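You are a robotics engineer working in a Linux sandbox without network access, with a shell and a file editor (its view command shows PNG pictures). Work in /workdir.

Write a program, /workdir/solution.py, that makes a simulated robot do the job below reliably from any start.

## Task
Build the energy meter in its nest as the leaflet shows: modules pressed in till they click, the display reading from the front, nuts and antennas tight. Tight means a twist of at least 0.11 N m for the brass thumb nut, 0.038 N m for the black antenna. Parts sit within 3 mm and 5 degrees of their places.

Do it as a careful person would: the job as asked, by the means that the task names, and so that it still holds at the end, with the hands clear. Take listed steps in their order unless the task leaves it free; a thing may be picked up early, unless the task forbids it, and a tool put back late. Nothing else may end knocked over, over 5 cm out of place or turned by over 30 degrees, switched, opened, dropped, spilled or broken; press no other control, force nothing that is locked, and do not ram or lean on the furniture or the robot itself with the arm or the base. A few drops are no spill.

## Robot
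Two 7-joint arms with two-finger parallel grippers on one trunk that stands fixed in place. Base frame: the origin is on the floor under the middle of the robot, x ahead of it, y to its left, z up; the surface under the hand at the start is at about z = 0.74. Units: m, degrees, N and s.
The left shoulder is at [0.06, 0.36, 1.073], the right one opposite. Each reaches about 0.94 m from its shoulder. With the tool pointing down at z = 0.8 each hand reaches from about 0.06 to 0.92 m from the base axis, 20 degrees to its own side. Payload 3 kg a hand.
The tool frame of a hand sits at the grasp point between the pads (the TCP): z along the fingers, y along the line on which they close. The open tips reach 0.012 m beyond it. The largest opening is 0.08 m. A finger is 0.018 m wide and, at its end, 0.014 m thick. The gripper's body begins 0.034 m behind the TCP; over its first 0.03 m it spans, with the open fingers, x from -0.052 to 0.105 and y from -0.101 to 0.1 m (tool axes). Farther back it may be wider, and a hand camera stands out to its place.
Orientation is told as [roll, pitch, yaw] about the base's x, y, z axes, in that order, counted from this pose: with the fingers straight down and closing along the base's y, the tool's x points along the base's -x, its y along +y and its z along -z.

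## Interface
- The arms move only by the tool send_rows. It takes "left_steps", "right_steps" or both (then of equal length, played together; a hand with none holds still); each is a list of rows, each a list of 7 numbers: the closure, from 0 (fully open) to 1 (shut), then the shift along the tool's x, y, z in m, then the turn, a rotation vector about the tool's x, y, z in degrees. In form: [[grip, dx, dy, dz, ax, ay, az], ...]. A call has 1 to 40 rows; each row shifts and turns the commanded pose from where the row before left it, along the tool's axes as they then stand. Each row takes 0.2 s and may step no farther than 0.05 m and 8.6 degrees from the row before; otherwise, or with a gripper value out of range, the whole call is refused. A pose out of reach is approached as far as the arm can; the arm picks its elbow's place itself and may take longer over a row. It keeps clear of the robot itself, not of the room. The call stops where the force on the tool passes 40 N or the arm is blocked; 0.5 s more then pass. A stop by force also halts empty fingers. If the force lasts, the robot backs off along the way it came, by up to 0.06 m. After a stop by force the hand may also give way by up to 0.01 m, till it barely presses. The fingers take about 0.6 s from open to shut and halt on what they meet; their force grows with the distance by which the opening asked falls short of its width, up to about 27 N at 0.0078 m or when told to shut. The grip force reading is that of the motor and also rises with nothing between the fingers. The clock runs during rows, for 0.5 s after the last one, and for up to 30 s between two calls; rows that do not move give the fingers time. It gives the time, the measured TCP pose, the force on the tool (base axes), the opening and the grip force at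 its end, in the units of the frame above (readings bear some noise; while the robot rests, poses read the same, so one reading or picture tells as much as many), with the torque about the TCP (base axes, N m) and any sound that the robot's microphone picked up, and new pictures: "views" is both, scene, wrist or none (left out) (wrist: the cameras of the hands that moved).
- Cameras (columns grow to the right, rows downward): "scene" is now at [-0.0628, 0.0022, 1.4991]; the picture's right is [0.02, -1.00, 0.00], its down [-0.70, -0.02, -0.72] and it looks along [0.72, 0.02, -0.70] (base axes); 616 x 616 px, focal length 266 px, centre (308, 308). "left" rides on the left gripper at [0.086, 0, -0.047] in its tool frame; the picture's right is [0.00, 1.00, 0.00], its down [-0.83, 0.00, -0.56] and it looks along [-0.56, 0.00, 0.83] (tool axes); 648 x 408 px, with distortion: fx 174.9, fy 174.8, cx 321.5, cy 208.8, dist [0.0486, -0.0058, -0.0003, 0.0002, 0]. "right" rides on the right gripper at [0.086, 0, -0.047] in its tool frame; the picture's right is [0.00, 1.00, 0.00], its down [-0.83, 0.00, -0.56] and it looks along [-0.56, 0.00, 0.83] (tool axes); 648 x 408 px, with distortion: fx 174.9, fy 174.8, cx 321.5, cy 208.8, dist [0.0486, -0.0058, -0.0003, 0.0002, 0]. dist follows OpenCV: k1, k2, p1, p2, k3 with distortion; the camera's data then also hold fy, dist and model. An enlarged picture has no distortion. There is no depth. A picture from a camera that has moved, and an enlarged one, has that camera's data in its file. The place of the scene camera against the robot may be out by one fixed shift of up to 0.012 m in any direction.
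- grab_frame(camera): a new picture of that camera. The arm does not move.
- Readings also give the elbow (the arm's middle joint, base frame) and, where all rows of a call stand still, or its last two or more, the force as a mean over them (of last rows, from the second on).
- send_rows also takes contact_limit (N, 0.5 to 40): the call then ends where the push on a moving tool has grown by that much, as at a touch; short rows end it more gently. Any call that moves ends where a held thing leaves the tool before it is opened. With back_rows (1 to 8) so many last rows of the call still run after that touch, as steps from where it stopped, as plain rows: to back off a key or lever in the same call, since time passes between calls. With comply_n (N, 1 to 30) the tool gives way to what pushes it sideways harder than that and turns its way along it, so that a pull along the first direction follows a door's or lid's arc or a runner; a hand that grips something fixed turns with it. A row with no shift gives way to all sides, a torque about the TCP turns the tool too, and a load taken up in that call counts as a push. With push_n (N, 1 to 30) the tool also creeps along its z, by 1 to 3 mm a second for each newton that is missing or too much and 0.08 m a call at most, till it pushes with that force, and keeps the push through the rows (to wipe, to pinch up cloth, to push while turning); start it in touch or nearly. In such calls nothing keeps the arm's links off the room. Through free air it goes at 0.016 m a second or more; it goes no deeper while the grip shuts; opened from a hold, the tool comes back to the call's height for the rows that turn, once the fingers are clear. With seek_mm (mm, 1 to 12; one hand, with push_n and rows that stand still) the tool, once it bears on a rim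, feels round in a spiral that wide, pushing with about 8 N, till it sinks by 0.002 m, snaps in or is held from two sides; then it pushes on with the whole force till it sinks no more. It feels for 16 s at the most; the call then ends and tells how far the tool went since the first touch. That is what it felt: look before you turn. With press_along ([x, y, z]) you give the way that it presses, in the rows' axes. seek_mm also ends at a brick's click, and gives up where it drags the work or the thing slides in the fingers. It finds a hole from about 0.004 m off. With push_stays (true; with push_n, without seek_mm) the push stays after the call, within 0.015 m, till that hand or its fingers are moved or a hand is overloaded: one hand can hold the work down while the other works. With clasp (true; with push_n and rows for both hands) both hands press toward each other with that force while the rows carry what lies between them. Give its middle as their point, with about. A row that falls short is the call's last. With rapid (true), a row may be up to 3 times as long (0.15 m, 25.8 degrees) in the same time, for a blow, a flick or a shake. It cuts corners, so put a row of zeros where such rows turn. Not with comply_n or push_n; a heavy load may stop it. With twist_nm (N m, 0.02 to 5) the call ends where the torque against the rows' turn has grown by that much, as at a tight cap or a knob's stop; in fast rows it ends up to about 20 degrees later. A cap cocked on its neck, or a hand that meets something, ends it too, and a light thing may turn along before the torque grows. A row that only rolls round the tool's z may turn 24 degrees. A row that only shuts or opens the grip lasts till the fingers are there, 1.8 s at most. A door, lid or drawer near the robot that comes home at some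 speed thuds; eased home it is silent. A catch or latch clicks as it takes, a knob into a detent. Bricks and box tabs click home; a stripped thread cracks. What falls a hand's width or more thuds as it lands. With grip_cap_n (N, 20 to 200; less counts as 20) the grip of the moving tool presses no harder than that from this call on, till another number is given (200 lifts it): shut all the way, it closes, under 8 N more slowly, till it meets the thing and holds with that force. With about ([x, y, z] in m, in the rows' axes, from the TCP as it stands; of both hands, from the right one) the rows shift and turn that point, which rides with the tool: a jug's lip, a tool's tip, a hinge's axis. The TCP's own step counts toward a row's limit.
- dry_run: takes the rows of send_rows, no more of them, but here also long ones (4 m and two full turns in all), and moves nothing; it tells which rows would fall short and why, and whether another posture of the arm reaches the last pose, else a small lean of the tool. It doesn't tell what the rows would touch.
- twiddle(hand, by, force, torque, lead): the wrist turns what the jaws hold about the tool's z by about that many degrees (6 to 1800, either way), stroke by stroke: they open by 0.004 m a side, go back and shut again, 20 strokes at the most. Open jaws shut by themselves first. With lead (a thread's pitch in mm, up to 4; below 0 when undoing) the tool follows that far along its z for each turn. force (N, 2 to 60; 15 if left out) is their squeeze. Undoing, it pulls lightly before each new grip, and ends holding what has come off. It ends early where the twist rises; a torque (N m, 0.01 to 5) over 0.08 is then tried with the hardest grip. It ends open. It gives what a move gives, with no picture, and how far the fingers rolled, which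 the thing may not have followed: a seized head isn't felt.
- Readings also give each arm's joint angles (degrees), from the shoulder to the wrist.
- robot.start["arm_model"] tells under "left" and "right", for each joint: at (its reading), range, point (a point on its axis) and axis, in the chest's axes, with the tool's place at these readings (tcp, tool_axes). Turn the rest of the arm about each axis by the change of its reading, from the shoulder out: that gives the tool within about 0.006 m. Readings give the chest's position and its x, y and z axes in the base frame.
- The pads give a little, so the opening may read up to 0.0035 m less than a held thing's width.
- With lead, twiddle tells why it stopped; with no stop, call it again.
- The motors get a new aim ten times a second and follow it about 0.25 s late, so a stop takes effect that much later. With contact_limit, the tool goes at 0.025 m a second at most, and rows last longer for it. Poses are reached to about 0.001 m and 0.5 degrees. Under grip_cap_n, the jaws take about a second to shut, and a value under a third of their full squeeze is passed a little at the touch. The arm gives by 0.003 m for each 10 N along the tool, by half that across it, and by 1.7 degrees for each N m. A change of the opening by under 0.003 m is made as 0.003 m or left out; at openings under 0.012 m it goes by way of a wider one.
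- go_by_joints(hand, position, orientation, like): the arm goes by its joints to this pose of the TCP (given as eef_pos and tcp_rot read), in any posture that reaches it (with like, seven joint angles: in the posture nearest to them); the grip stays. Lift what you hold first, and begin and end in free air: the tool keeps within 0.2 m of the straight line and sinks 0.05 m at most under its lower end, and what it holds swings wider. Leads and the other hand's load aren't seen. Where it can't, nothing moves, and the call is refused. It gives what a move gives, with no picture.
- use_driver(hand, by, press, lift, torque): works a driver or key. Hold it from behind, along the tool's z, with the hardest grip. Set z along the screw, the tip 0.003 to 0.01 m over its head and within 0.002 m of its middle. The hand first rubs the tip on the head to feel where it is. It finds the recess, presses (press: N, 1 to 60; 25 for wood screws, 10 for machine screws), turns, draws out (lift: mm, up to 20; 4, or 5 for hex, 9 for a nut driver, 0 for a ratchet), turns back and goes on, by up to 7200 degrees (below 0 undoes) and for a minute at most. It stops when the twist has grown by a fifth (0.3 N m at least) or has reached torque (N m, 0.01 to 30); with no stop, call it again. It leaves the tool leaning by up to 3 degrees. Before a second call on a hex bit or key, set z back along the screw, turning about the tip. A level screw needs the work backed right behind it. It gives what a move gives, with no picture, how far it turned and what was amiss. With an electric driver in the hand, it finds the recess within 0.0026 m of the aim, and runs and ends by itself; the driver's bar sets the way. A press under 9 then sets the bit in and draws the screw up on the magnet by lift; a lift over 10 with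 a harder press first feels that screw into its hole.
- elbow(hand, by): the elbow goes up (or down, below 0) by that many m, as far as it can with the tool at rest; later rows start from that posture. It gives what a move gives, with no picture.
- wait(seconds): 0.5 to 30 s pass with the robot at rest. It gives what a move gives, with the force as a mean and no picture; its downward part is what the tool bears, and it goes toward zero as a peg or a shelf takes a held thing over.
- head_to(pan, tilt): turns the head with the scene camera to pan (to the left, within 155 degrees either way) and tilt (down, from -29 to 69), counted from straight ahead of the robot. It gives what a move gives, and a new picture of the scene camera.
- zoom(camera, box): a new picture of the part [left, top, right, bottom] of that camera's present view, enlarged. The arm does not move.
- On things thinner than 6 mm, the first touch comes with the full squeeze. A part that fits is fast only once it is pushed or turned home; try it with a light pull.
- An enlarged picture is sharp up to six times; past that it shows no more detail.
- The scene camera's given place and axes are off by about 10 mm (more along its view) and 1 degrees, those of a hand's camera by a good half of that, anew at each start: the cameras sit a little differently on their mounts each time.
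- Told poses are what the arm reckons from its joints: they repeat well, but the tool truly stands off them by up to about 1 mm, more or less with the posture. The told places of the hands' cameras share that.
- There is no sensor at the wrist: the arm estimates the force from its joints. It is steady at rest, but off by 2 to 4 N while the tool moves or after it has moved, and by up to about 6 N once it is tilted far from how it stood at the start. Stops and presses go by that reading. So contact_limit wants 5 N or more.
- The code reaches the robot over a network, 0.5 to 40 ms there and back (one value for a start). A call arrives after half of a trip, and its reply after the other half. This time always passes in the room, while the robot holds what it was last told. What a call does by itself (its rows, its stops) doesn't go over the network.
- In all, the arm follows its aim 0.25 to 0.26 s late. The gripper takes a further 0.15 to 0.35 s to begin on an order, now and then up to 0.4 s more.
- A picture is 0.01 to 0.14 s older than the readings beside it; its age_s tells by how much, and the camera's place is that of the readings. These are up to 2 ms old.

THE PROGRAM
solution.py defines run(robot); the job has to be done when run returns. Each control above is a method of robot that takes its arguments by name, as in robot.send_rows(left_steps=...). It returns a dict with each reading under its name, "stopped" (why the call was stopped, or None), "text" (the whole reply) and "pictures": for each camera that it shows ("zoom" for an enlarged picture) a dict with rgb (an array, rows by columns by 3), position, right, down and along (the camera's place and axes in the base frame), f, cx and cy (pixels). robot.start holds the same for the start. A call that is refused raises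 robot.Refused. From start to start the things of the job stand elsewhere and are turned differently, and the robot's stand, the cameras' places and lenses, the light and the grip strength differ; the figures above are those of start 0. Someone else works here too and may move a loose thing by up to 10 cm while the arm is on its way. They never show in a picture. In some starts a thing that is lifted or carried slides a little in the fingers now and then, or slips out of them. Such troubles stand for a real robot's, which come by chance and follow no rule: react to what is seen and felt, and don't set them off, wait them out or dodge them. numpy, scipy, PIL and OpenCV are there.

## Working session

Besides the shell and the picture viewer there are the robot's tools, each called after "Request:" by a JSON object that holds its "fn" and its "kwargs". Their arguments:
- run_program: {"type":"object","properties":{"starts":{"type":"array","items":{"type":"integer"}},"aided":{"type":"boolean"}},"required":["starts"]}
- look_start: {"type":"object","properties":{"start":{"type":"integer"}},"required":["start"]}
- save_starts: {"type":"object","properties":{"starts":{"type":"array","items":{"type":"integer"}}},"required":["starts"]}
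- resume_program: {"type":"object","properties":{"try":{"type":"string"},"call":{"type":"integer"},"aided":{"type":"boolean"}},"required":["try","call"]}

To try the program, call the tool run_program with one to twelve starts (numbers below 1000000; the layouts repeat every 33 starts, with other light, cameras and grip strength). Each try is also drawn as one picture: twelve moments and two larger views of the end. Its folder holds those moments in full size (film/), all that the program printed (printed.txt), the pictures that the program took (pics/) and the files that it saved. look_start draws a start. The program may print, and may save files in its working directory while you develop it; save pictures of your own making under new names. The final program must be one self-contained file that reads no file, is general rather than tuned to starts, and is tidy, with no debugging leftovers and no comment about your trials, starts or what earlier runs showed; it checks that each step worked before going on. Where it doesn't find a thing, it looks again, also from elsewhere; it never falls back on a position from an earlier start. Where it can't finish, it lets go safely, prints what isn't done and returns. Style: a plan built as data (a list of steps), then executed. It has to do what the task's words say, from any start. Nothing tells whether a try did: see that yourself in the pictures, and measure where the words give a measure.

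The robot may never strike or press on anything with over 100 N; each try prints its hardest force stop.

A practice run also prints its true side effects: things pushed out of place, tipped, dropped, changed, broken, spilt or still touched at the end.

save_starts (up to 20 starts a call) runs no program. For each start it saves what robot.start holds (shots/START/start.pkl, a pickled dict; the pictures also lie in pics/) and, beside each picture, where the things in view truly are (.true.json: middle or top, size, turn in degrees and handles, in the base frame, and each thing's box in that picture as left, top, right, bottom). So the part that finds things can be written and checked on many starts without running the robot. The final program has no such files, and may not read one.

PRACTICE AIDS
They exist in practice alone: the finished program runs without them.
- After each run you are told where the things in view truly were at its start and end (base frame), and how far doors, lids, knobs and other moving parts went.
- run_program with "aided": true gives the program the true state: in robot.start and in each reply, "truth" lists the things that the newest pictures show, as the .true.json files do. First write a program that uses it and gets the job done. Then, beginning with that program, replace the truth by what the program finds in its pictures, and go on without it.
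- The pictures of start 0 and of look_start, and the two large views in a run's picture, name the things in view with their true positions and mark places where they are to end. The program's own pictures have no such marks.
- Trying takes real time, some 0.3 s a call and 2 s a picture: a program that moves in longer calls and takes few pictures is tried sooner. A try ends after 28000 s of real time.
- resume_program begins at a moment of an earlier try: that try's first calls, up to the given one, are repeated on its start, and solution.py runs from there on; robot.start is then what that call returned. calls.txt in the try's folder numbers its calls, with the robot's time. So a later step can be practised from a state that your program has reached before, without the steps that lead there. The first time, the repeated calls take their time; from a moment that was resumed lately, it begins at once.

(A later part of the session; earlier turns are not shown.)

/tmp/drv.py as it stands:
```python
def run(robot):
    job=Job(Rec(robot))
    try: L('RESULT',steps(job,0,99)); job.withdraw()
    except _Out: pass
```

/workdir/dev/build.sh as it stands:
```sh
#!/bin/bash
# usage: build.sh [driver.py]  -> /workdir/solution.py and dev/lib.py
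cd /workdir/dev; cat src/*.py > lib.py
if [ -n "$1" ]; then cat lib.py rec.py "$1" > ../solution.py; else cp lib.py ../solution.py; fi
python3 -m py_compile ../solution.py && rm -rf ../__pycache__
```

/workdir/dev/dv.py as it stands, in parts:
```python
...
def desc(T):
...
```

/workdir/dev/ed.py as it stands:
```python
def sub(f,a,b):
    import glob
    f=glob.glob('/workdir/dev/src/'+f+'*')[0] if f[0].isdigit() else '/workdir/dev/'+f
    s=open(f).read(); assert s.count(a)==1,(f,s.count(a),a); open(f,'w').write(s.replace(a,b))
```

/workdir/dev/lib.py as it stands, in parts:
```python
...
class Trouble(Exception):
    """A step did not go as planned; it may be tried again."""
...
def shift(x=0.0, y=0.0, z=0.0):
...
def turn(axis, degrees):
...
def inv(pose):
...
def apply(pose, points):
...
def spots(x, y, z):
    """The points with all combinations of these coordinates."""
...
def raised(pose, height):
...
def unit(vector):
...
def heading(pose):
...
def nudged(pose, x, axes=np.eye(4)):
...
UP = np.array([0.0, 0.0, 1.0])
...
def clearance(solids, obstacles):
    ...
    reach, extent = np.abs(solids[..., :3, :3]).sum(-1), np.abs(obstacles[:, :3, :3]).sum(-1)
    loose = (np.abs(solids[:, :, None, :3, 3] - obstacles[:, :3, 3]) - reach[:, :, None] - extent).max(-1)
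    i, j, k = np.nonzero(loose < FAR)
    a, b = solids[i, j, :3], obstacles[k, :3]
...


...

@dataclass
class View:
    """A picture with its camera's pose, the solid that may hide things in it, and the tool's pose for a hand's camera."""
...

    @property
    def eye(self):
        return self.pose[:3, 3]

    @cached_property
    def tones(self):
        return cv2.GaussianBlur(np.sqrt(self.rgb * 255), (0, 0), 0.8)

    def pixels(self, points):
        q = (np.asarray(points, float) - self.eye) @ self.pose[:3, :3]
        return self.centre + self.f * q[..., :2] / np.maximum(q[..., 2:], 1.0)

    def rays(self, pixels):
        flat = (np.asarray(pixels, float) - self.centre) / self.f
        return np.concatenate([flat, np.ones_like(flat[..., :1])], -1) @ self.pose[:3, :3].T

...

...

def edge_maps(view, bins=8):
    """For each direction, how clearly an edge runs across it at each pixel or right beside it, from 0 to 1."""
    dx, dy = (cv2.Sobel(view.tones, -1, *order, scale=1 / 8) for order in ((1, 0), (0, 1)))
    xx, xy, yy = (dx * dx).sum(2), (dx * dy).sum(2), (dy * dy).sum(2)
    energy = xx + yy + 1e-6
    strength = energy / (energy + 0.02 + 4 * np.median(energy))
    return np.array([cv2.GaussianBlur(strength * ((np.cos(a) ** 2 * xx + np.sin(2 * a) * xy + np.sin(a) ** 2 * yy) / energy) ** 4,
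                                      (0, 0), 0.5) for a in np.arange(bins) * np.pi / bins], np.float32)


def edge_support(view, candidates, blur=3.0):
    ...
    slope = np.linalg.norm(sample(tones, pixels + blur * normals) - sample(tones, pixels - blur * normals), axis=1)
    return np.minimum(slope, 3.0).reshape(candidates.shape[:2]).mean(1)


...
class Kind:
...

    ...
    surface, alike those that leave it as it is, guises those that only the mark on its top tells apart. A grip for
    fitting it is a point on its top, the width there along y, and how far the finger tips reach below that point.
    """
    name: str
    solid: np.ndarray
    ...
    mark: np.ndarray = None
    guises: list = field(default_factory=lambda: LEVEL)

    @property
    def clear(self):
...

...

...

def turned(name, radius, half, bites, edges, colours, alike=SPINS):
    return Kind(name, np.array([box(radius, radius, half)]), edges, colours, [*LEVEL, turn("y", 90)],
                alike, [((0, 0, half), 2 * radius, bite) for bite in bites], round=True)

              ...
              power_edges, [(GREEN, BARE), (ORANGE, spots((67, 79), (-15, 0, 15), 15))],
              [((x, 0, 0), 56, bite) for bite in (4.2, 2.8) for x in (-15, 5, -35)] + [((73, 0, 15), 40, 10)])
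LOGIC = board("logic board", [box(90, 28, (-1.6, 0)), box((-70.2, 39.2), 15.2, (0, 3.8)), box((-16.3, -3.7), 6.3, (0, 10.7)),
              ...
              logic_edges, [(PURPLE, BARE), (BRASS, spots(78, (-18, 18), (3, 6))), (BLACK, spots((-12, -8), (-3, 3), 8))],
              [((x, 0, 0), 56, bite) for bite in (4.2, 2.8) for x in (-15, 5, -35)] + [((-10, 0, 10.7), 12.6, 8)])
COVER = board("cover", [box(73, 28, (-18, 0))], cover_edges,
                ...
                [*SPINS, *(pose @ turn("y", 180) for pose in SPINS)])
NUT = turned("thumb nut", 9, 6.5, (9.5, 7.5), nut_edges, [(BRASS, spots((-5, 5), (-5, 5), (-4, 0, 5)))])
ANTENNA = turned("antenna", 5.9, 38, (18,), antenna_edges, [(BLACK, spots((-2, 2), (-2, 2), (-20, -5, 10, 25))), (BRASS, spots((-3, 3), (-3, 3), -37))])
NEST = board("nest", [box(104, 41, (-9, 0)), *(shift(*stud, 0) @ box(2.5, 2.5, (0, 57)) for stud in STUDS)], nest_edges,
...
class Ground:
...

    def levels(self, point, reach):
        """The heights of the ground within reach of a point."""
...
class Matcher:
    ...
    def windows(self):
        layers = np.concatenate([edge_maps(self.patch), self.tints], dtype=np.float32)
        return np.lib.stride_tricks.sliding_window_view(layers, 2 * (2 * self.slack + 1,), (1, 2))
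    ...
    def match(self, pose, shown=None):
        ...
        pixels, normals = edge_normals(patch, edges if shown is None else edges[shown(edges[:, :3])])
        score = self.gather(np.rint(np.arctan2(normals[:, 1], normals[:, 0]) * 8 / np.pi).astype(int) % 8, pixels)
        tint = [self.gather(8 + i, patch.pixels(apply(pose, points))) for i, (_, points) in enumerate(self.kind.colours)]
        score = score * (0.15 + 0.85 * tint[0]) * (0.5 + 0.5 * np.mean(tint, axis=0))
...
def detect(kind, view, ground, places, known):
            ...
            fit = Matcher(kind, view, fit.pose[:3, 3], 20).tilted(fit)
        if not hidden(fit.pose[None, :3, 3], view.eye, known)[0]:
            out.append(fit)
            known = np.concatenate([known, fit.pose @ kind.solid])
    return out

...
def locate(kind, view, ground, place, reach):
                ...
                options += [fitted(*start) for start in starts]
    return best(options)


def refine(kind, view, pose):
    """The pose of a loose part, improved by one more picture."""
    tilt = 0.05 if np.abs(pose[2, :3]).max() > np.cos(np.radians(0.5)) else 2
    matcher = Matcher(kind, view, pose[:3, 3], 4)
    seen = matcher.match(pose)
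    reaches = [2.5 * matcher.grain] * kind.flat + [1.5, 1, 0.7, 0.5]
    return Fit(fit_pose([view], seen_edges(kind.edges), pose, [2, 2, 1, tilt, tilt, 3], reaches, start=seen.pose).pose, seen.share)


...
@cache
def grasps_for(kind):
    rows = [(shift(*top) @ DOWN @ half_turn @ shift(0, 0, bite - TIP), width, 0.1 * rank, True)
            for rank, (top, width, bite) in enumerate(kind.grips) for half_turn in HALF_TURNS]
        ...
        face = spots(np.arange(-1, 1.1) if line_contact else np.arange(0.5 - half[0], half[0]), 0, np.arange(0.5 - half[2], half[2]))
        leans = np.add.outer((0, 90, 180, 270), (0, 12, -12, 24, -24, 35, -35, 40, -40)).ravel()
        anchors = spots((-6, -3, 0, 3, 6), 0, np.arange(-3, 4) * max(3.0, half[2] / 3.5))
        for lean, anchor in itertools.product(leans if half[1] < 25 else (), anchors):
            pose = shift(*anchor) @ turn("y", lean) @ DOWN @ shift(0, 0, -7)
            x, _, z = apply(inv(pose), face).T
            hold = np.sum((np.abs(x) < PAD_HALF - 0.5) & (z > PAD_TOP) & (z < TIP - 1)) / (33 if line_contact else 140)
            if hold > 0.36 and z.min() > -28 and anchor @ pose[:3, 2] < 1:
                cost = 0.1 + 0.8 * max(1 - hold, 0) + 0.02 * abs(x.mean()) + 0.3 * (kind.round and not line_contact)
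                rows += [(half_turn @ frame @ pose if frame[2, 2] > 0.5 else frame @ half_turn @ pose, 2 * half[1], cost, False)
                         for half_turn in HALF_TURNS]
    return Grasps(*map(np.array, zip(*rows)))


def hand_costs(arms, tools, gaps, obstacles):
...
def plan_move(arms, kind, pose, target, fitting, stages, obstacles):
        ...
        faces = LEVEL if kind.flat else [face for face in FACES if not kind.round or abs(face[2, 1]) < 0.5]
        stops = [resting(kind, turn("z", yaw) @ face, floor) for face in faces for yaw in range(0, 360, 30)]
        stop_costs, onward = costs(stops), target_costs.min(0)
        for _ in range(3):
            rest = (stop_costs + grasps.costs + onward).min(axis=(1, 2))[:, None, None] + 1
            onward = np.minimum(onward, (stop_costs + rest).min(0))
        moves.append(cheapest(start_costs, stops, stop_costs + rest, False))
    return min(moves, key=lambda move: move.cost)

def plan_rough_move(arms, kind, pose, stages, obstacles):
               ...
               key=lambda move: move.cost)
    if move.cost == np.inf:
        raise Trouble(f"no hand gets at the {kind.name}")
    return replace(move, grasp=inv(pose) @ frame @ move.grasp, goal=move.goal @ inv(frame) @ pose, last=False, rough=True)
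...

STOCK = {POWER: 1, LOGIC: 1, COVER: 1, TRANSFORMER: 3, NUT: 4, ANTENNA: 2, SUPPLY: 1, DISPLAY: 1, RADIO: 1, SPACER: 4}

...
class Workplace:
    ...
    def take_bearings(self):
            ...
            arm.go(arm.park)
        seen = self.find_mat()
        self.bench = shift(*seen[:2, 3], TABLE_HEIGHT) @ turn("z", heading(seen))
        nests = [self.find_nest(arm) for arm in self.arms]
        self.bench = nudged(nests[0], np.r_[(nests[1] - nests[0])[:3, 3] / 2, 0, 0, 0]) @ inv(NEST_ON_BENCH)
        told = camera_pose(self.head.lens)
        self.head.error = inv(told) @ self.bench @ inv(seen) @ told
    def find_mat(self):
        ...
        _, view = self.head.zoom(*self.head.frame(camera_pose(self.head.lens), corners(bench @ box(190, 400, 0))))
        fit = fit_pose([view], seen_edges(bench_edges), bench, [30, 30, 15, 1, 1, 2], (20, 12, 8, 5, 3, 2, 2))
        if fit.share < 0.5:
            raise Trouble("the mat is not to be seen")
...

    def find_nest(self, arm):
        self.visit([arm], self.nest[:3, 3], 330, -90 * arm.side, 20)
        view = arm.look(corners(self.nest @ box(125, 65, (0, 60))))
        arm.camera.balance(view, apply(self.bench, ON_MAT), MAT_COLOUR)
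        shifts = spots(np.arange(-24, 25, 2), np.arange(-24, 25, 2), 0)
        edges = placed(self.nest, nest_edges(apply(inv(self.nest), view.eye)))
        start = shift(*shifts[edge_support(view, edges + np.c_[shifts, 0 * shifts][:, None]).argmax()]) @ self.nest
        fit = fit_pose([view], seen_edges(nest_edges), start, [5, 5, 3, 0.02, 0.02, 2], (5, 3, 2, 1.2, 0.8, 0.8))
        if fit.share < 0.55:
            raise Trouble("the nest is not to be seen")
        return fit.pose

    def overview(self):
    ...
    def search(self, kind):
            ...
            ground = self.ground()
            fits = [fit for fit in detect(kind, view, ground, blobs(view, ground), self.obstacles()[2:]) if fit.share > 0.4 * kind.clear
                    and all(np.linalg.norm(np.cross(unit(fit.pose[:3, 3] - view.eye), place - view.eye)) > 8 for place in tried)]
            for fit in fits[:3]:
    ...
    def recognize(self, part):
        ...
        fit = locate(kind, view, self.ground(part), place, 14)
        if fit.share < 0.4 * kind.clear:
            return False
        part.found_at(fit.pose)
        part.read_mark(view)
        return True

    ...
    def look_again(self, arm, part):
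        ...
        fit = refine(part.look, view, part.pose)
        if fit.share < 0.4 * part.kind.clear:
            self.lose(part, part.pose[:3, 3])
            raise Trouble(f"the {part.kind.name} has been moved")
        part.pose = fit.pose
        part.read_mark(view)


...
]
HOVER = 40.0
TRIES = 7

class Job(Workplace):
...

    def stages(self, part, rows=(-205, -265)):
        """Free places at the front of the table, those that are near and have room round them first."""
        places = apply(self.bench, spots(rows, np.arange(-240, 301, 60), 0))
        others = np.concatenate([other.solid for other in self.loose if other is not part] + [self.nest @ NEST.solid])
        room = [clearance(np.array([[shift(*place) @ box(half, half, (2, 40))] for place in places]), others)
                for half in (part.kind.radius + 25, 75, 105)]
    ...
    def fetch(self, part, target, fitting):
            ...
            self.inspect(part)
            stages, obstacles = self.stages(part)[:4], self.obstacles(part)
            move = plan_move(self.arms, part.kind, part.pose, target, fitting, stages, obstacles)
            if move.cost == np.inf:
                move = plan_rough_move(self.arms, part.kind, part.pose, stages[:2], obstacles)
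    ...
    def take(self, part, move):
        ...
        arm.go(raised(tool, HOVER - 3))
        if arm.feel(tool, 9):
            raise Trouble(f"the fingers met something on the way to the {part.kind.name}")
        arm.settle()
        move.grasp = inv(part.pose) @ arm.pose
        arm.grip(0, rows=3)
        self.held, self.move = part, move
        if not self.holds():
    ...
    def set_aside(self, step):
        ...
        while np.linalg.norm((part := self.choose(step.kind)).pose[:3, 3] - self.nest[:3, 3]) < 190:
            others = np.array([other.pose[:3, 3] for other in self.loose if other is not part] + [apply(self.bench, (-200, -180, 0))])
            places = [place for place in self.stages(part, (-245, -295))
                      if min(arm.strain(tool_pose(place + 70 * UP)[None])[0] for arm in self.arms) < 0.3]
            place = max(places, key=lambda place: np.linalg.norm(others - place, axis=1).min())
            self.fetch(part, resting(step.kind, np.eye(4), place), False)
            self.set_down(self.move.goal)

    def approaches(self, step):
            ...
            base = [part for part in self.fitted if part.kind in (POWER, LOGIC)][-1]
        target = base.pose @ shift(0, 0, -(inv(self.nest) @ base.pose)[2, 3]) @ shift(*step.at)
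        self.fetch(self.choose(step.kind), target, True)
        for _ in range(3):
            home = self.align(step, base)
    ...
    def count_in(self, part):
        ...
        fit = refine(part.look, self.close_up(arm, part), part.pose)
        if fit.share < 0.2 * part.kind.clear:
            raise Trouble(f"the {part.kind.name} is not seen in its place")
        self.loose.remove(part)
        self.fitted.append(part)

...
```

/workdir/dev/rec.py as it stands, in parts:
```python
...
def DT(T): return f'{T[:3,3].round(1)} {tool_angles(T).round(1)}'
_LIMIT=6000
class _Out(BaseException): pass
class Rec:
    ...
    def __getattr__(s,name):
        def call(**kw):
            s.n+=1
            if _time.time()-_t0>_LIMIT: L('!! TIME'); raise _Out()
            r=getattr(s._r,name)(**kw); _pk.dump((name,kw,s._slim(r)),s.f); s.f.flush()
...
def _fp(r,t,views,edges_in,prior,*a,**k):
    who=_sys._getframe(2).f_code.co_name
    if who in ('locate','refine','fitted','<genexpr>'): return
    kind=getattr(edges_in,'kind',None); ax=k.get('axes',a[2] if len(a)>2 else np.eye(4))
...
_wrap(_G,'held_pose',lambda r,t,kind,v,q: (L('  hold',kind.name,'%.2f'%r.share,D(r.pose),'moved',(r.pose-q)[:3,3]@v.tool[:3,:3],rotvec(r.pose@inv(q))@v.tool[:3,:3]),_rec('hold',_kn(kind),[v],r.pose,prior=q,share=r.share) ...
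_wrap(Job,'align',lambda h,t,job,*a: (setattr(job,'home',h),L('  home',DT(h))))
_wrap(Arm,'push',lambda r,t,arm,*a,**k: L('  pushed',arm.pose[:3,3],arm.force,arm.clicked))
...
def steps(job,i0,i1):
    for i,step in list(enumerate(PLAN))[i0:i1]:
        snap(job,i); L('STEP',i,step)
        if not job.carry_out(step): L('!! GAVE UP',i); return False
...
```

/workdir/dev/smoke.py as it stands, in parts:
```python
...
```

```bash
cd /workdir/dev; cat > /tmp/e.py <<'E'
from ed import sub
# clearance: cull far obstacles
sub('15',"""    loose = (np.abs(solids[:, :, None, :3, 3] - obstacles[:, :3, 3]) - reach[:, :, None] - extent).max(-1)
""","""    low, high = (solids[..., :3, 3] - reach).min((0, 1), initial=np.inf), (solids[..., :3, 3] + reach).max((0, 1), initial=-np.inf)
    near = np.all((obstacles[:, :3, 3] + extent > low - FAR) & (obstacles[:, :3, 3] - extent < high + FAR), axis=1)
    obstacles, extent = obstacles[near], extent[near]
    loose = (np.abs(solids[:, :, None, :3, 3] - obstacles[:, :3, 3]) - reach[:, :, None] - extent).max(-1)
""")
# grasps
sub('60',"""@cache
def grasps_for(kind):""",'''def turning_anchors(half, tool):
    """Where a leaning tool may take a block of these half sizes and stay off the floor, before and after a quarter turn."""
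    ups = np.sign(-tool[:3, 2]) * [1, 0, 1]
    finger, hand = (-(corners(tool @ solid) * ups).min(0) for solid in (FINGER, HAND))
    return [ups * np.maximum(np.maximum(finger + 0.9 + room, hand + 2 + 2 * room) - half, 0) for room in (0.5, 0.95, 2)]


@cache
def grasps_for(kind):''')
sub('60',"""        leans = np.add.outer((0, 90, 180, 270), (0, 12, -12, 24, -24, 35, -35, 40, -40)).ravel()
        anchors = spots((-6, -3, 0, 3, 6), 0, np.arange(-3, 4) * max(3.0, half[2] / 3.5))
        for lean, anchor in itertools.product(leans if half[1] < 25 else (), anchors):
            pose = shift(*anchor) @ turn("y", lean) @ DOWN @ shift(0, 0, -7)
            x, _, z = apply(inv(pose), face).T
            hold = np.sum((np.abs(x) < PAD_HALF - 0.5) & (z > PAD_TOP) & (z < TIP - 1)) / (33 if line_contact else 140)
            if hold > 0.36 and z.min() > -28 and anchor @ pose[:3, 2] < 1:
                cost = 0.1 + 0.8 * max(1 - hold, 0) + 0.02 * abs(x.mean()) + 0.3 * (kind.round and not line_contact)
                rows += [(half_turn @ frame @ pose if frame[2, 2] > 0.5 else frame @ half_turn @ pose, 2 * half[1], cost, False)
                         for half_turn in HALF_TURNS]
""","""        anchors = spots((-6, -3, 0, 3, 6), 0, np.arange(-3, 4) * max(3.0, half[2] / 3.5))
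        for side, lean in itertools.product((0, 90, 180, 270) if half[1] < 25 else (), (0, 12, -12, 24, -24, 35, -35, 37, -37)):
            tool = turn("y", side + lean) @ DOWN @ shift(0, 0, -7)
            for anchor in [*anchors] * (abs(lean) < 36) + turning_anchors(half, tool) * (abs(lean) > 30):
                pose = shift(*anchor) @ tool
                x, _, z = apply(inv(pose), face).T
                hold = np.sum((np.abs(x) < PAD_HALF - 0.5) & (z > PAD_TOP) & (z < TIP - 1)) / (33 if line_contact else 140)
                if hold > 0.36 and z.min() > -28 and anchor @ pose[:3, 2] < 1:
                    cost = 0.1 + 0.8 * max(1 - hold, 0) + 0.02 * abs(x.mean()) + 0.3 * (kind.round and not line_contact)
                    rows += [(half_turn @ frame @ pose if frame[2, 2] > 0.5 else frame @ half_turn @ pose, 2 * half[1], cost, False)
                             for half_turn in HALF_TURNS]
""")
sub('60',"""    if move.cost == np.inf:
        raise Trouble(f"no hand""","""    if move.cost == np.inf or kind.flat:
        raise Trouble(f"no hand""")
sub('40',"""for x in (-15, 5, -35)] + [((73, 0, 15), 40, 10)])""","""for x in (-15, 5, -35, -52)] + [((2, 0, 3.8), 24.4, 3), ((73, 0, 15), 40, 10)])""")
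sub('40',"""for x in (-15, 5, -35)] + [((-10, 0, 10.7), 12.6, 8)])""","""for x in (-15, 5, -35, -52)] + [((-10, 0, 10.7), 12.6, 8)])""")
sub('40','''    @property
    def clear(self):
        """How well such a part matches a picture that shows it clearly."""
        return 0.33 if self.flat else 0.6

''','')
# detect duplicates
sub('50',"""        if not hidden(fit.pose[None, :3, 3], view.eye, known)[0]:
            out.append(fit)
""","""        beyond = fit.pose[:3, 3] + 40 * unit(fit.pose[:3, 3] - view.eye)
        if not any(hidden(beyond[None], view.eye, other.pose @ kind.solid)[0] for other in out):
            out += [fit] * (not hidden(fit.pose[None, :3, 3], view.eye, known)[0])
""")
sub('50',"""            known = np.concatenate([known, fit.pose @ kind.solid])
""","")
sub('50',"""    return best(options)


def refine(kind, view, pose):
    \"\"\"The pose of a loose part, improved by one more picture.\"\"\"
    tilt = 0.05 if np.abs(pose[2, :3]).max() > np.cos(np.radians(0.5)) else 2
    matcher = Matcher(kind, view, pose[:3, 3], 4)
    seen = matcher.match(pose)
    reaches = [2.5 * matcher.grain] * kind.flat + [1.5, 1, 0.7, 0.5]
    return Fit(fit_pose([view], seen_edges(kind.edges), pose, [2, 2, 1, tilt, tilt, 3], reaches, start=seen.pose).pose, seen.share)
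""","""    return refine(kind, view, best(options).pose) if kind.flat else best(options)


def likeliest(view, edges, pose, reach, step, yaws=0):
    \"\"\"The pose shifted along its x and y by up to reach, and turned by the yaws; those that suit the picture best come first.\"\"\"
    edges = edges(apply(inv(pose), view.eye))
    edges, shifts = edges[view.shows(apply(pose, edges[:, :3]))], np.arange(-reach, reach + 0.1, step)
    poses = [pose @ shift(x, y, 0) @ turn("z", yaw) for x, y, yaw in spots(shifts, shifts, yaws)]
    support = edge_support(view, np.array([placed(pose, edges) for pose in poses]), max(0.8 * step * view.scale(pose[:3, 3]), 1.5))
    return [poses[i] for i in np.argsort(-support)]


def refine(kind, view, pose):
    \"\"\"The pose of a part, improved by one more picture.\"\"\"
    def fitted(start, spread):
        return fit_pose([view], seen_edges(kind.edges), pose, spread, (2, 1.5, 1, 0.7, 0.5)[not kind.flat:], start=start).pose

    if kind.flat:
        starts = [pose, *likeliest(view, kind.edges, pose, 9.6, 1.2, np.arange(-3, 4))[:4]]
        return best(Fit(found, agreement(kind, view, found)) for found in (fitted(start, [5, 5, 2, 1.5, 1.5, 3]) for start in starts))
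    tilt = 0.05 if np.abs(pose[2, :3]).max() > np.cos(np.radians(0.5)) else 2
    seen = Matcher(kind, view, pose[:3, 3], 4).match(pose)
    return Fit(fitted(seen.pose, [2, 2, 1, tilt, tilt, 3]), seen.share)


def agreement(kind, view, pose):
    \"\"\"How much better than by chance the picture shows the edges of a board that lies so.\"\"\"
    edges = placed(pose, kind.edges(apply(inv(pose), view.eye)))
    pixels, normals = edge_normals(view, edges[view.shows(edges[:, :3])])
    columns, rows = np.rint(pixels).astype(int).T
    return 1.6 * (view.edge_maps[direction_bins(normals), rows, columns].sum() / max(len(rows), 0.4 * len(edges)) - 0.4)
""")
sub('50',"np.rint(np.arctan2(normals[:, 1], normals[:, 0]) * 8 / np.pi).astype(int) % 8, pixels)","direction_bins(normals), pixels)")
sub('50',"edge_maps(self.patch)","self.patch.edge_maps")
sub('50',"self.gather(8 + i,","self.gather(DIRECTIONS + i,")
sub('20','''def edge_maps(view, bins=8):
    """For each direction, how clearly an edge runs across it at each pixel or right beside it, from 0 to 1."""
    dx, dy = (cv2.Sobel(view.tones, -1, *order, scale=1 / 8) for order in ((1, 0), (0, 1)))
    xx, xy, yy = (dx * dx).sum(2), (dx * dy).sum(2), (dy * dy).sum(2)
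    energy = xx + yy + 1e-6
    strength = energy / (energy + 0.02 + 4 * np.median(energy))
    return np.array([cv2.GaussianBlur(strength * ((np.cos(a) ** 2 * xx + np.sin(2 * a) * xy + np.sin(a) ** 2 * yy) / energy) ** 4,
                                      (0, 0), 0.5) for a in np.arange(bins) * np.pi / bins], np.float32)
''','''def direction_bins(normals):
    return np.rint(np.arctan2(normals[:, 1], normals[:, 0]) * DIRECTIONS / np.pi).astype(int) % DIRECTIONS
''')
sub('20','''    def pixels(self, points):''','''    @cached_property
    def edge_maps(self):
        """For each direction, how clearly an edge runs across it at each pixel or right beside it, from 0 to 1."""
        dx, dy = (cv2.Sobel(self.tones, -1, *order, scale=1 / 8) for order in ((1, 0), (0, 1)))
        xx, xy, yy = (dx * dx).sum(2), (dx * dy).sum(2), (dy * dy).sum(2)
        energy = xx + yy + 1e-6
        strength = energy / (energy + 0.02 + 4 * np.median(energy))
        return np.array([cv2.GaussianBlur(strength * ((np.cos(a) ** 2 * xx + np.sin(2 * a) * xy + np.sin(a) ** 2 * yy) / energy) ** 4,
                                          (0, 0), 0.5) for a in np.arange(DIRECTIONS) * np.pi / DIRECTIONS], np.float32)

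    def pixels(self, points):''')
sub('20',"""@dataclass
class View:""","""DIRECTIONS = 8


@dataclass
class View:""")
sub('20',"return np.minimum(slope, 3.0).reshape(candidates.shape[:2]).mean(1)","return np.minimum(slope, 3.0).reshape(candidates.shape[:2]).sum(1)")
# workplace
sub('70',"STOCK = {","SEEN = 0.24  # the least match at which a picture is taken to show a part\nSTOCK = {")
sub('70',"if fit.share > 0.4 * kind.clear\n","if fit.share > SEEN\n")
sub('70',"fit.share < 0.4 * kind.clear","fit.share < SEEN")
sub('70',"fit.share < 0.4 * part.kind.clear","fit.share < SEEN")
sub('80',"fit.share < 0.2 * part.kind.clear","fit.share < SEEN / 2")
sub('70',"""        nests = [self.find_nest(arm) for arm in self.arms]
        self.bench = nudged(nests[0], np.r_[(nests[1] - nests[0])[:3, 3] / 2, 0, 0, 0]) @ inv(NEST_ON_BENCH)
""","""        self.bench = self.find_nest(self.arms[0], 60)
        left, right = (self.find_nest(arm, 12) for arm in self.arms)
        self.bench = shift(*(left + right)[:3, 3] / 2) @ turn("z", (heading(left) + heading(right)) / 2)
""")
sub('70',"""        fit = fit_pose([view], seen_edges(bench_edges), bench, [30, 30, 15, 1, 1, 2], (20, 12, 8, 5, 3, 2, 2))
""","""        fit = best(fit_pose([view], seen_edges(bench_edges), start, [30, 30, 15, 1, 1, 2], (12, 8, 5, 3, 2, 2))
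                   for start in likeliest(view, bench_edges, bench, 60, 5, np.arange(-4, 5))[:5])
""")
sub('70','''    def find_nest(self, arm):
        self.visit([arm], self.nest[:3, 3], 330, -90 * arm.side, 20)
        view = arm.look(corners(self.nest @ box(125, 65, (0, 60))))
        arm.camera.balance(view, apply(self.bench, ON_MAT), MAT_COLOUR)
        shifts = spots(np.arange(-24, 25, 2), np.arange(-24, 25, 2), 0)
        edges = placed(self.nest, nest_edges(apply(inv(self.nest), view.eye)))
        start = shift(*shifts[edge_support(view, edges + np.c_[shifts, 0 * shifts][:, None]).argmax()]) @ self.nest
        fit = fit_pose([view], seen_edges(nest_edges), start, [5, 5, 3, 0.02, 0.02, 2], (5, 3, 2, 1.2, 0.8, 0.8))
        if fit.share < 0.55:
            raise Trouble("the nest is not to be seen")
        return fit.pose
''','''    def find_nest(self, arm, reach):
        """The pose of the bench as an arm's camera sees it, from the nest that lies within reach mm of where it is taken to be."""
        self.visit([arm], self.nest[:3, 3], 330, -90 * arm.side, 20)
        view = arm.look(corners(self.nest @ box(113 + reach, 53 + reach, (0, 60))))
        fit = best(fit_pose([view], seen_edges(nest_edges), start, [5, 5, 3, 0.02, 0.02, 2], (5, 3, 2, 1.2, 0.8, 0.8))
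                   for start in likeliest(view, nest_edges, self.nest, reach, 2, (-2, 0, 2))[:6])
        if fit.share < 0.55:
            raise Trouble("the nest is not to be seen")
        bench = fit.pose @ inv(NEST_ON_BENCH)
        arm.camera.balance(view, apply(bench, ON_MAT), MAT_COLOUR)
        return bench
''')
# job
sub('80','''    def stages(self, part, rows=(-205, -265)):
        """Free places at the front of the table, those that are near and have room round them first."""
        places = apply(self.bench, spots(rows, np.arange(-240, 301, 60), 0))
        others = np.concatenate([other.solid for other in self.loose if other is not part] + [self.nest @ NEST.solid])
''','''    def stages(self, part, places=STAGES):
        """Which of these places are free, those that are near and have room round them first."""
        places, others = apply(self.bench, places), self.obstacles(part)[2:]
''')
sub('80',"HOVER = 40.0\n","STAGES = spots((-205, -265), np.arange(-240, 241, 60), 0)\nASIDE = spots((-160, -200), np.outer((-1, 1), np.arange(260, 461, 40)).ravel(), 0)\nHOVER = 40.0\n")
sub('80','''            others = np.array([other.pose[:3, 3] for other in self.loose if other is not part] + [apply(self.bench, (-200, -180, 0))])
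            places = [place for place in self.stages(part, (-245, -295))
                      if min(arm.strain(tool_pose(place + 70 * UP)[None])[0] for arm in self.arms) < 0.3]
            place = max(places, key=lambda place: np.linalg.norm(others - place, axis=1).min())
            self.fetch(part, resting(step.kind, np.eye(4), place), False)
''','''            place = min(self.stages(part, ASIDE), key=lambda place: max(
                min(arm.strain(tool_pose(place + 70 * UP)[None])[0] for arm in self.arms), 0.8, 1 - abs(place[1]) / 1200))
            self.fetch(part, resting(step.kind, np.eye(4), place), True)
''')
sub('80',"""            stages, obstacles = self.stages(part)[:4], self.obstacles(part)
            move = plan_move(self.arms, part.kind, part.pose, target, fitting, stages, obstacles)
""","""            stages, obstacles = self.stages(part)[:6], self.obstacles(part)
            move = plan_move(self.arms, part.kind, part.pose, target, fitting, stages, obstacles)
""")
sub('80',"""        if arm.feel(tool, 9):
            raise Trouble(f"the fingers met something on the way to the {part.kind.name}")
        arm.settle()
""","""        if arm.feel(tool, 9):
            if arm.pose[2, 3] - tool[2, 3] > 2:
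                raise Trouble(f"the fingers met something on the way to the {part.kind.name}")
            arm.go(raised(arm.pose, 0.8))
        arm.settle()
""")
sub('70',"""        part.found_at(fit.pose)
        part.read_mark(view)
""","""        part.found_at(self.ground(part).lifted(kind, fit.pose))
        part.read_mark(view)
""")
sub('70',"""        part.pose = fit.pose
        part.read_mark(view)
""","""        part.pose = self.ground(part).lifted(part.kind, fit.pose)
        part.read_mark(view)
""")
sub('45','''    def levels(self, point, reach):''','''    def lifted(self, kind, pose):
        """The pose of a small part, raised as far as it seems to have sunk into the ground."""
        sunk = self.under(pose[:3, 3])[2] - apply(squared(kind, pose), kind.hull)[:, 2].min()
        return raised(pose, sunk) if 0 < sunk < 1.5 and not kind.flat else pose

    def levels(self, point, reach):''')
E
./p /tmp/e.py; ./build.sh; cat > t_flip.py <<'E'
from st import *
import time
job=state('020_start3',5)
job.bench=shift(*job.bench[:3,3])@turn('z',heading(job.bench)); job.loose=[p for p in job.loose if p.kind is not ANTENNA]
p=job.choose(TRANSFORMER); base=job.fitted[0]; job.fitted=[]
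for kind,at in ((TRANSFORMER,(-22,0,15.9)),(SUPPLY,(-54,0,14.4)),(DISPLAY,(-48,0,38.5)),(RADIO,(22,0,38.2)),(SPACER,(50,21,18.4)),(NUT,(50,21,56.5)),(ANTENNA,(78,18,73))):
    t=time.time(); print(kind.name,len(grasps_for(kind).poses),'%.1fs'%(time.time()-t))
    st=job.stages(p)[:6]
    for name,face in zip('up y90 y-90 x90 x-90 down'.split(),FACES):
        if name in('y-90','x-90') or kind.round and name=='x90': continue
        pose=resting(kind,turn('z',20)@face,st[1]); t=time.time()
        m=plan_move(job.arms,kind,pose,job.nest@shift(*at),True,st,job.obstacles(p))
        print('  ',name,'%.1fs'%(time.time()-t),m.arm.name,DT(pose@m.grasp),'>',DT(m.goal@m.grasp),m.width,m.last,'%.2f'%m.cost)
E
./p t_flip.py
```

```text
transformer 3202 0.1s
   up 0.0s right [379.8  30.7 762.1] [20.  0.  0.] > [645.4 110.8 785.5] [89.6  0.   0. ] 20.0 True 1.27
   y90 1.2s right [390.8  34.7 756.3] [-160.  -35.   -0.] > [389.  -29.3 760.8] [-0. 55. -0.] 20.0 False 3.76
   x90 1.0s right [383.7  19.9 761.3] [110. -37.   0.] > [379.4 -17.6 760.6] [90. 53.  0.] 14.000000000000002 False 3.45
   down 5.1s right [376.5  39.7 758.5] [110.  53.   0.] > [443.6 -97.8 759.2] [120. -37.   0.] 14.000000000000002 False 5.22
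supply module 3234 0.1s
   up 0.0s right [379.8  30.7 762.1] [-160.    0.    0.] > [645.6 142.8 785.5] [89.6  0.   0. ] 34.0 True 1.75
   y90 1.1s right [389.2  34.1 762.9] [20. 55.  0.] > [390.  -35.5 757.6] [150. -35.   0.] 34.0 False 3.78
   x90 1.3s left [383.2  21.3 762.9] [-70.  55.   0.] > [384.9 -32.5 757.6] [150. -35.   0.] 22.000000000000004 False 3.46
   down 3.9s right [382.   24.8 757.6] [110. -35.   0.] > [444.4 -21.1 762.9] [60. 55.  0.] 22.000000000000004 False 4.92
display 3058 0.1s
   up 0.0s right [379.8  30.7 756.1] [-160.    0.    0.] > [645.6 136.8 805.1] [89.6  0.   0. ] 26.0 True 1.39
   y90 0.9s right [390.8  34.7 769.6] [20. 55.  0.] > [388.1 -34.3 757.8] [150. -35.   0.] 26.0 False 3.27
   x90 1.0s left [383.7  19.9 762.9] [-70.  55.   0.] > [388.3 -34.5 757.6] [150. -35.   0.] 40.0 False 3.59
   down 4.8s right [389.2  34.1 757.8] [-160.  -35.    0.] > [445.2 -19.6 769.6] [60. 55. -0.] 26.0 False 5.06
radio module 2970 0.1s
   up 0.0s right [379.8  30.7 755.5] [-160.    0.    0.] > [645.1  66.8 804.5] [89.6  0.   0. ] 22.0 True 1.36
   y90 0.9s right [390.8  34.7 764.6] [20. 55.  0.] > [388.1 -34.3 757.5] [150. -35.   0.] 22.0 False 3.44
   x90 1.0s left [383.4  20.9 760.8] [-70.  55.   0.] > [388.2 -34.4 756.3] [150. -35.   0.] 30.0 False 3.94
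   down 4.8s right [389.2  34.1 757.5] [-160.  -35.    0.] > [445.2 -19.6 764.6] [60. 55. -0.] 22.0 False 5.34
spacer 1516 0.1s
   up 0.4s right [379.8  30.7 762.6] [20.  0.  0.] > [665.9  38.7 786. ] [14.6  0.   0. ] 12.0 True 1.40
   y90 0.6s right [388.5  33.8 756.3] [-160.  -35.   -0.] > [390.  -29.3 760.8] [-0. 55. -0.] 12.0 False 3.71
   down 0.4s right [379.8  30.7 762.6] [-10.  -0.  -0.] > [665.9  38.7 786. ] [14.6  0.   0. ] 12.0 True 1.40
thumb nut 1804 0.1s
   up 0.1s right [379.8  30.7 755.1] [125.   0.   0.] > [665.9  38.7 822.1] [89.6  0.   0. ] 18.0 True 1.39
   y90 2.7s left [388.3  33.8 748.6] [-160.  -90.    0.] > [665.9  38.7 822.1] [-90.4   0.    0. ] 18.0 True inf
   down 2.7s left [379.8  30.7 737.1] [-160.    0.  180.] > [665.9  38.7 822.1] [-90.4   0.    0. ] 18.0 True inf
antenna 902 0.0s
   up 0.1s right [379.8  30.7 809.6] [125.   0.   0.] > [662.7  10.7 861.6] [-45.4   0.    0. ] 11.8 True 1.10
   y90 0.3s right [383.6  32.1 756.3] [-160.  -35.   -0.] > [390.1 -29.3 781.6] [-0. 55. -0.] 11.8 False 3.19
   down 1.1s right [391.6  31.7 789.5] [-175.  -53.    0.] > [433.  -79.4 757.3] [120.  37.   0.] 11.8 False 5.33/workdir/dev/t_flip.py:13: UserWarning: Gimbal lock detected. Setting third angle to zero since it is not possible to uniquely determine all angles.
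  print('  ',name,'%.1fs'%(time.time()-t),m.arm.name,DT(pose@m.grasp),'>',DT(m.goal@m.grasp),m.width,m.last,'%.2f'%m.cost)
```

```bash
cd /workdir/dev; cat > /tmp/t.py <<'E'
from st import *
kind=NUT; half=np.abs(kind.hull).max(0)
face = spots(np.arange(-1, 1.1), 0, np.arange(0.5 - half[2], half[2]))
for lean in (-35,-37,53,55,-55-90,-53-90,125,127):
    tool=turn('y',lean)@DOWN@shift(0,0,-7)
    for anchor in turning_anchors(half,tool):
        pose=shift(*anchor)@tool
        x, _, z = apply(inv(pose), face).T
        print(lean,anchor,'%.2f'%(np.sum((np.abs(x) < PAD_HALF - 0.5) & (z > PAD_TOP) & (z < TIP - 1))/33),end=' | ')
    print()
E
./p /tmp/t.py
```

```text
-35 [-7.3   0.    3.99] 0.21 | -35 [-8.2   0.    4.44] 0.09 | -35 [-10.3    0.     5.76] 0.00 | 
-37 [-4.73  0.    6.57] 0.12 | -37 [-5.63  0.    7.47] 0.03 | -37 [-7.73  0.    9.57] 0.00 | 
53 [4.07 0.   7.23] 0.09 | 53 [4.97 0.   8.13] 0.00 | 53 [ 7.07  0.   10.23] 0.00 | 
55 [1.49 0.   9.8 ] 0.15 | 55 [ 1.94  0.   10.7 ] 0.03 | 55 [ 3.26  0.   12.8 ] 0.00 | 
-145 [-37.23   0.    -3.99] 0.00 | -145 [-38.13   0.    -4.44] 0.00 | -145 [-40.23   0.    -5.49] 0.00 | 
-143 [-33.7    0.    -4.13] 0.00 | -143 [-34.6    0.    -4.58] 0.00 | -143 [-36.7    0.    -5.63] 0.00 | 
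125 [  1.49   0.   -39.73] 0.00 | 125 [  1.94   0.   -40.63] 0.00 | 125 [  2.99   0.   -42.73] 0.00 | 
127 [  1.63   0.   -36.2 ] 0.00 | 127 [  2.08   0.   -37.1 ] 0.00 | 127 [  3.13   0.   -39.2 ] 0.00 | 
```

```bash
cd /workdir/dev; cat > /tmp/e.py <<'E'
from ed import sub
sub('60',"""        stops = [resting(kind, turn("z", yaw) @ face, floor) for face in faces for yaw in range(0, 360, 30)]
        stop_costs, onward = costs(stops), target_costs.min(0)
        for _ in range(3):
            rest = (stop_costs + grasps.costs + onward).min(axis=(1, 2))[:, None, None] + 1
            onward = np.minimum(onward, (stop_costs + rest).min(0))
        moves.append(cheapest(start_costs, stops, stop_costs + rest, False))
""","""        stops = [[resting(kind, turn("z", yaw) @ turn("y", tilt) @ face, floor) for face in faces for yaw in range(0, 360, 30)]
                 for tilt in kind.tilts]
        stop_costs, onward = np.array([costs(poses) + abs(tilt) / 25 for poses, tilt in zip(stops, kind.tilts)]), target_costs.min(0)
        for _ in range(3):
            rest = (stop_costs[0] + grasps.costs + onward).min(axis=(1, 2))[:, None, None] + 1
            onward = np.minimum(onward, (stop_costs + rest).min((0, 1)))
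        moves.append(cheapest(start_costs, np.concatenate(stops), np.concatenate(stop_costs + rest), False))
""")
sub('40',"""    guises: list = field(default_factory=lambda: LEVEL)
""","""    guises: list = field(default_factory=lambda: LEVEL)
    tilts: tuple = (0,)
""")
sub('40',"""    fitting it is a point on its top, the width there along y, and how far the finger tips reach below that point.
""","""    fitting it is a point on its top, the width there along y, and how far the finger tips reach below that point.
    Let go at one of its tilts, the part rocks back onto its face.
""")
sub('40',"def turned(name, radius, half, bites, edges, colours, alike=SPINS):","def turned(name, radius, half, bites, edges, colours, alike=SPINS, **more):")
sub('40',"for bite in bites], round=True)","for bite in bites], round=True, **more)")
sub('40',"(-4, 0, 5)))])\nANTENNA","(-4, 0, 5)))], tilts=(0, 20, -20))\nANTENNA")
sub('80',"""        target = base.pose @ shift(0, 0, -(inv(self.nest) @ base.pose)[2, 3]) @ shift(*step.at)
        self.fetch(self.choose(step.kind), target, True)
""","""        self.fetch(self.choose(step.kind), self.nest @ shift(*step.at), True)
""")
sub('80',"""        self.loose.remove(part)
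""","""        part.pose = self.move.goal
        self.loose.remove(part)
""")
sub('rec.py',"if _time.time()-_t0>_LIMIT:","if _time.time()>_LIMIT or _time.time()-_ts[0]>1100:")
sub('rec.py',"_LIMIT=6000","_LIMIT=@END@; _ts=[_time.time()]")
sub('rec.py',"snap(job,i); L('STEP',i,step)","snap(job,i); L('STEP',i,step); _ts[0]=_time.time()")
sub('rec.py',"if who in ('locate','refine','fitted','<genexpr>'): return","if who=='<genexpr>': who=_sys._getframe(4).f_code.co_name\n    if who in ('locate','refine','fitted','<genexpr>'): return")
sub('build.sh','cat lib.py rec.py "$1" > ../solution.py','cat lib.py rec.py "$1" | sed "s/@END@/$(( $(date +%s) + 60*${MIN:-80} ))/" > ../solution.py')
E
./p /tmp/e.py; ./build.sh; ./p t_flip.py 2>&1 | grep -A4 "^thumb"
cat > /tmp/t.py <<'E'
from ov import *
import time
for run in ['020_start%d'%i for i in (0,1,2,3,4,6)]:
    F=fits(run); r=[r for r in F if r['kind']=='BENCH'][0]; view=views(run,r)[0]; t=time.time()
    fs=[fit_pose([view], seen_edges(bench_edges), start, [30, 30, 15, 1, 1, 2], (12, 8, 5, 3, 2, 2)) for start in likeliest(view, bench_edges, r['prior'], 60, 5, np.arange(-4, 5))[:5]]
    print(run,desc(best(fs).pose),np.array([f.share for f in fs]),'%.1fs'%(time.time()-t))
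    for r in [r for r in F if r['tag']=='find_nest'][:2]:
        view=views(run,r)[0]; t=time.time()
        fs=[fit_pose([view], seen_edges(nest_edges), start, [5, 5, 3, 0.02, 0.02, 2], (5, 3, 2, 1.2, 0.8, 0.8)) for start in likeliest(view, nest_edges, shift(-10,13,0)@r['prior'], 60, 2, (-2, 0, 2))[:6]]
        print('   ',desc(best(fs).pose),np.array([f.share for f in fs]),'%.1fs'%(time.time()-t))
for run in ('018_start0','020_start3','020_start6'):
  for r in [r for r in fits(run) if r['kind'] in ('POWER','LOGIC','COVER') and r['tag'] in('refine','locate')][:5]:
    k=getattr(lib,r['kind']); v=views(run,r)[0]; P=r.get('prior',r['pose']); t=time.time()
    f=refine(k,v,P); print(run,r['n'],r['kind'],'%.2f'%f.share,desc(f.pose),[round(refine(k,v,shift(d*.6,d*.8,0)@P).share,2) for d in (8,14,30)],'%.1fs'%((time.time()-t)/4))
E
./p /tmp/t.py
```

```text
thumb nut 1804 0.1s
   up 0.1s right [379.8  30.7 755.1] [125.   0.   0.] > [665.9  38.7 822.1] [89.6  0.   0. ] 18.0 True 1.39
   y90 2.3s right [385.3  32.7 758. ] [-160.  -24.   -0.] > [386.6  30.7 757.5] [-0. 46. -0.] 18.0 False 4.00
   down 7.2s right [382.4  33.8 757.8] [-130.  -35.   -0.] > [434.1 -81.4 758.1] [120.  35.   0.] 18.0 False 6.53
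antenna 902 0.0s
020_start0 [635.6  -8.  754.2] yaw 0.2 tilt 0.6 [0.78 0.77 0.77 0.77 0.88] 0.7s
    [644.7 -10.5 756.2] yaw -90.1 tilt 0.0 [0.9  0.9  0.58 0.89 0.6  0.9 ] 0.7s
    [645.1 -10.4 757.5] yaw -89.9 tilt 0.0 [0.83 0.83 0.56 0.83 0.82 0.56] 0.7s
020_start1 [645.9 124.3 755.3] yaw -0.3 tilt 1.5 [0.8  0.8  0.79 0.8  0.91] 0.5s
    [645.6 139.2 756.9] yaw -90.0 tilt 0.0 [0.96 0.96 0.61 0.59 0.96 0.96] 0.9s
    [644.6 137.9 755.9] yaw -90.1 tilt 0.0 [0.95 0.95 0.96 0.95 0.56 0.65] 0.7s
020_start2 [718.3 -10.5 747. ] yaw -1.2 tilt 1.5 [0.39 0.42 0.4  0.42 0.4 ] 0.5s
020_start3 [646.3  70.4 760.2] yaw -0.5 tilt 0.7 [0.75 0.75 0.75 0.75 0.75] 0.5s
    [644.9  90.  757.3] yaw -90.4 tilt 0.0 [0.9  0.91 0.91 0.56 0.54 0.59] 0.8s
    [645.6  87.6 756. ] yaw -90.0 tilt 0.0 [0.94 0.94 0.93 0.56 0.6  0.95] 0.6s
020_start4 [608.4  90.6 750.9] yaw 0.2 tilt 0.4 [0.78 0.78 0.8  0.79 0.79] 0.5s
    [645.5  89.2 757.2] yaw -90.0 tilt 0.0 [0.95 0.95 0.95 0.96 0.95 0.94] 0.7s
    [645.6  89.6 757.2] yaw -90.0 tilt 0.0 [0.94 0.94 0.93 0.94 0.94 0.94] 0.7s
020_start6 [705.8  33.6 743.9] yaw -1.0 tilt 0.9 [0.76 0.76 0.76 0.88 0.88] 0.5s
    [694.9  40.2 757.1] yaw -89.8 tilt 0.0 [0.84 0.84 0.84 0.84 0.53 0.85] 0.6s
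    [695.4  39.1 757.9] yaw -90.2 tilt 0.0 [0.9  0.91 0.91 0.9  0.52 0.9 ] 0.8s
018_start0 469 LOGIC 0.67 [599.3 211.1 755.4] yaw 32.6 tilt 4.5 [np.float32(0.67), np.float32(0.31), np.float32(-0.2)] 0.2s
018_start0 473 LOGIC 0.70 [599.4 211.1 755.1] yaw 32.5 tilt 4.4 [np.float32(0.7), np.float32(0.32), np.float32(-0.19)] 0.2s
018_start0 547 COVER 0.85 [502.8  -0.3 763. ] yaw 59.0 tilt 3.5 [np.float32(0.85), np.float32(0.05), np.float32(-0.09)] 0.1s
018_start0 552 COVER 0.87 [504.1  -1.4 762.2] yaw 58.9 tilt 3.4 [np.float32(0.87), np.float32(0.07), np.float32(-0.08)] 0.1s
020_start3 69 POWER 0.70 [735.2 369.  759.3] yaw -93.4 tilt 0.3 [np.float32(0.7), np.float32(0.7), np.float32(-0.19)] 0.2s
020_start3 72 POWER 0.60 [736.3 370.7 759.6] yaw -93.4 tilt 0.1 [np.float32(0.6), np.float32(0.6), np.float32(-0.08)] 0.2s
020_start3 94 POWER 0.57 [646.   88.5 764.5] yaw -90.4 tilt 0.1 [np.float32(0.57), np.float32(0.3), np.float32(-0.18)] 0.2s
020_start6 73 POWER 0.63 [572.  306.6 750. ] yaw 47.2 tilt 0.4 [np.float32(0.63), np.float32(-0.0), np.float32(-0.02)] 0.2s
020_start6 78 POWER 0.62 [572.3 306.6 750.2] yaw 47.2 tilt 0.6 [np.float32(0.62), np.float32(0.01), np.float32(-0.03)] 0.2s
020_start6 81 POWER 0.63 [572.7 306.4 749.9] yaw 47.4 tilt 0.2 [np.float32(0.63), np.float32(-0.02), np.float32(-0.12)] 0.3s
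020_start6 93 POWER 0.65 [572.  306.8 750.5] yaw 47.3 tilt 0.1 [np.float32(0.65), np.float32(0.09), np.float32(-0.02)] 0.2s
020_start6 96 POWER 0.63 [572.3 305.9 750. ] yaw 47.4 tilt 0.1 [np.float32(0.63), np.float32(0.17), np.float32(0.01)] 0.2s
```

```bash
cd /workdir/dev; cat > /tmp/e.py <<'E'
from ed import sub
sub('70',"""        fit = best(fit_pose([view], seen_edges(bench_edges), start, [30, 30, 15, 1, 1, 2], (12, 8, 5, 3, 2, 2))
                   for start in likeliest(view, bench_edges, bench, 60, 5, np.arange(-4, 5))[:5])
""","""        slid = [shift(*depth * unit(bench[:3, 3] - view.eye)) @ bench for depth in range(-60, 61, 15)]
        fit = best(fit_pose([view], seen_edges(bench_edges), start, [30, 30, 15, 1, 1, 2], (12, 8, 5, 3, 2, 2))
                   for pose in slid for start in likeliest(view, bench_edges, pose, 40, 5, np.arange(-3, 4))[:3])
""")
sub('70',"""        seen = self.find_mat()
        self.bench = shift(*seen[:2, 3], TABLE_HEIGHT) @ turn("z", heading(seen))
""","""        seen = self.find_mat()
        self.bench = shift(*seen[:2, 3], TABLE_HEIGHT) @ turn("z", heading(seen))
""")
sub('70',"if fit.share < 0.55:\n            raise Trouble(\"the nest","if fit.share < 0.68:\n            raise Trouble(\"the nest")
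sub('rec.py',"if who=='<genexpr>': who=_sys._getframe(4).f_code.co_name\n    ","")
sub('rec.py',"_wrap(Job,'align'","_wrap(Job,'find_mat',lambda r,t,*a: L('  mat',D(r)))\n_wrap(Job,'find_nest',lambda r,t,*a: L('  nest',D(r)))\n_wrap(Job,'align'")
E
./p /tmp/e.py; ./build.sh
cat > /tmp/t.py <<'E'
from ov import *
import time
for run in ['020_start%d'%i for i in (0,1,2,3,4,6)]:
    F=fits(run); r=[r for r in F if r['kind']=='BENCH'][0]; view=views(run,r)[0]; t=time.time(); bench=r['prior']
    slid = [shift(*depth * unit(bench[:3, 3] - view.eye)) @ bench for depth in range(-60, 61, 15)]
    fs=[fit_pose([view], seen_edges(bench_edges), start, [30, 30, 15, 1, 1, 2], (12, 8, 5, 3, 2, 2)) for pose in slid for start in likeliest(view, bench_edges, pose, 40, 5, np.arange(-3, 4))[:3]]
    print(run,desc(best(fs).pose),np.array([f.share for f in fs]).reshape(-1,3).max(1),'%.1fs'%(time.time()-t))
E
./p /tmp/t.py
```

```text
020_start0 [635.3  -8.  754.5] yaw 0.2 tilt 0.6 [0.5  0.87 0.87 0.88 0.78 0.57 0.46 0.43 0.47] 1.8s
020_start1 [645.6 124.3 755.6] yaw -0.3 tilt 1.4 [0.7  0.9  0.91 0.91 0.8  0.8  0.48 0.42 0.43] 1.8s
020_start2 [693.9  -6.5 774.4] yaw 0.4 tilt 0.6 [0.78 0.78 0.78 0.53 0.42 0.41 0.42 0.36 0.42] 1.9s
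020_start3 [643.2  70.1 760.6] yaw -0.3 tilt 1.2 [0.61 0.88 0.88 0.75 0.75 0.61 0.46 0.42 0.37] 2.0s
020_start4 [607.3  90.5 752. ] yaw 0.2 tilt 0.4 [0.5  0.52 0.83 0.82 0.8  0.76 0.41 0.39 0.47] 2.0s
020_start6 [705.5  33.6 744.2] yaw -0.9 tilt 0.9 [0.46 0.57 0.88 0.86 0.76 0.77 0.56 0.48 0.48] 1.9s
```

```bash
cd /workdir/dev; sed -i 's/for depth in range(-60, 61, 15)/for depth in range(-90, 91, 15)/' src/70_workplace.py
cat > all.sh <<'E'
#!/bin/bash
# all.sh J MIN [driver]: whole tries up to step J that end MIN minutes from now
cd /workdir/dev; sed "s/@J@/$1/" ${3:-d_all.py} > /tmp/drv.py; MIN=$2 ./build.sh /tmp/drv.py; python3 smoke.py 2>&1 | grep -v '^!!\| !! \|smoke' | tail -5; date
E
chmod +x all.sh; ./all.sh 99 80
```

```text
withdraw: 'NoneType' object is not subscriptable
 0

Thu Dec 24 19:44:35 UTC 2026
```

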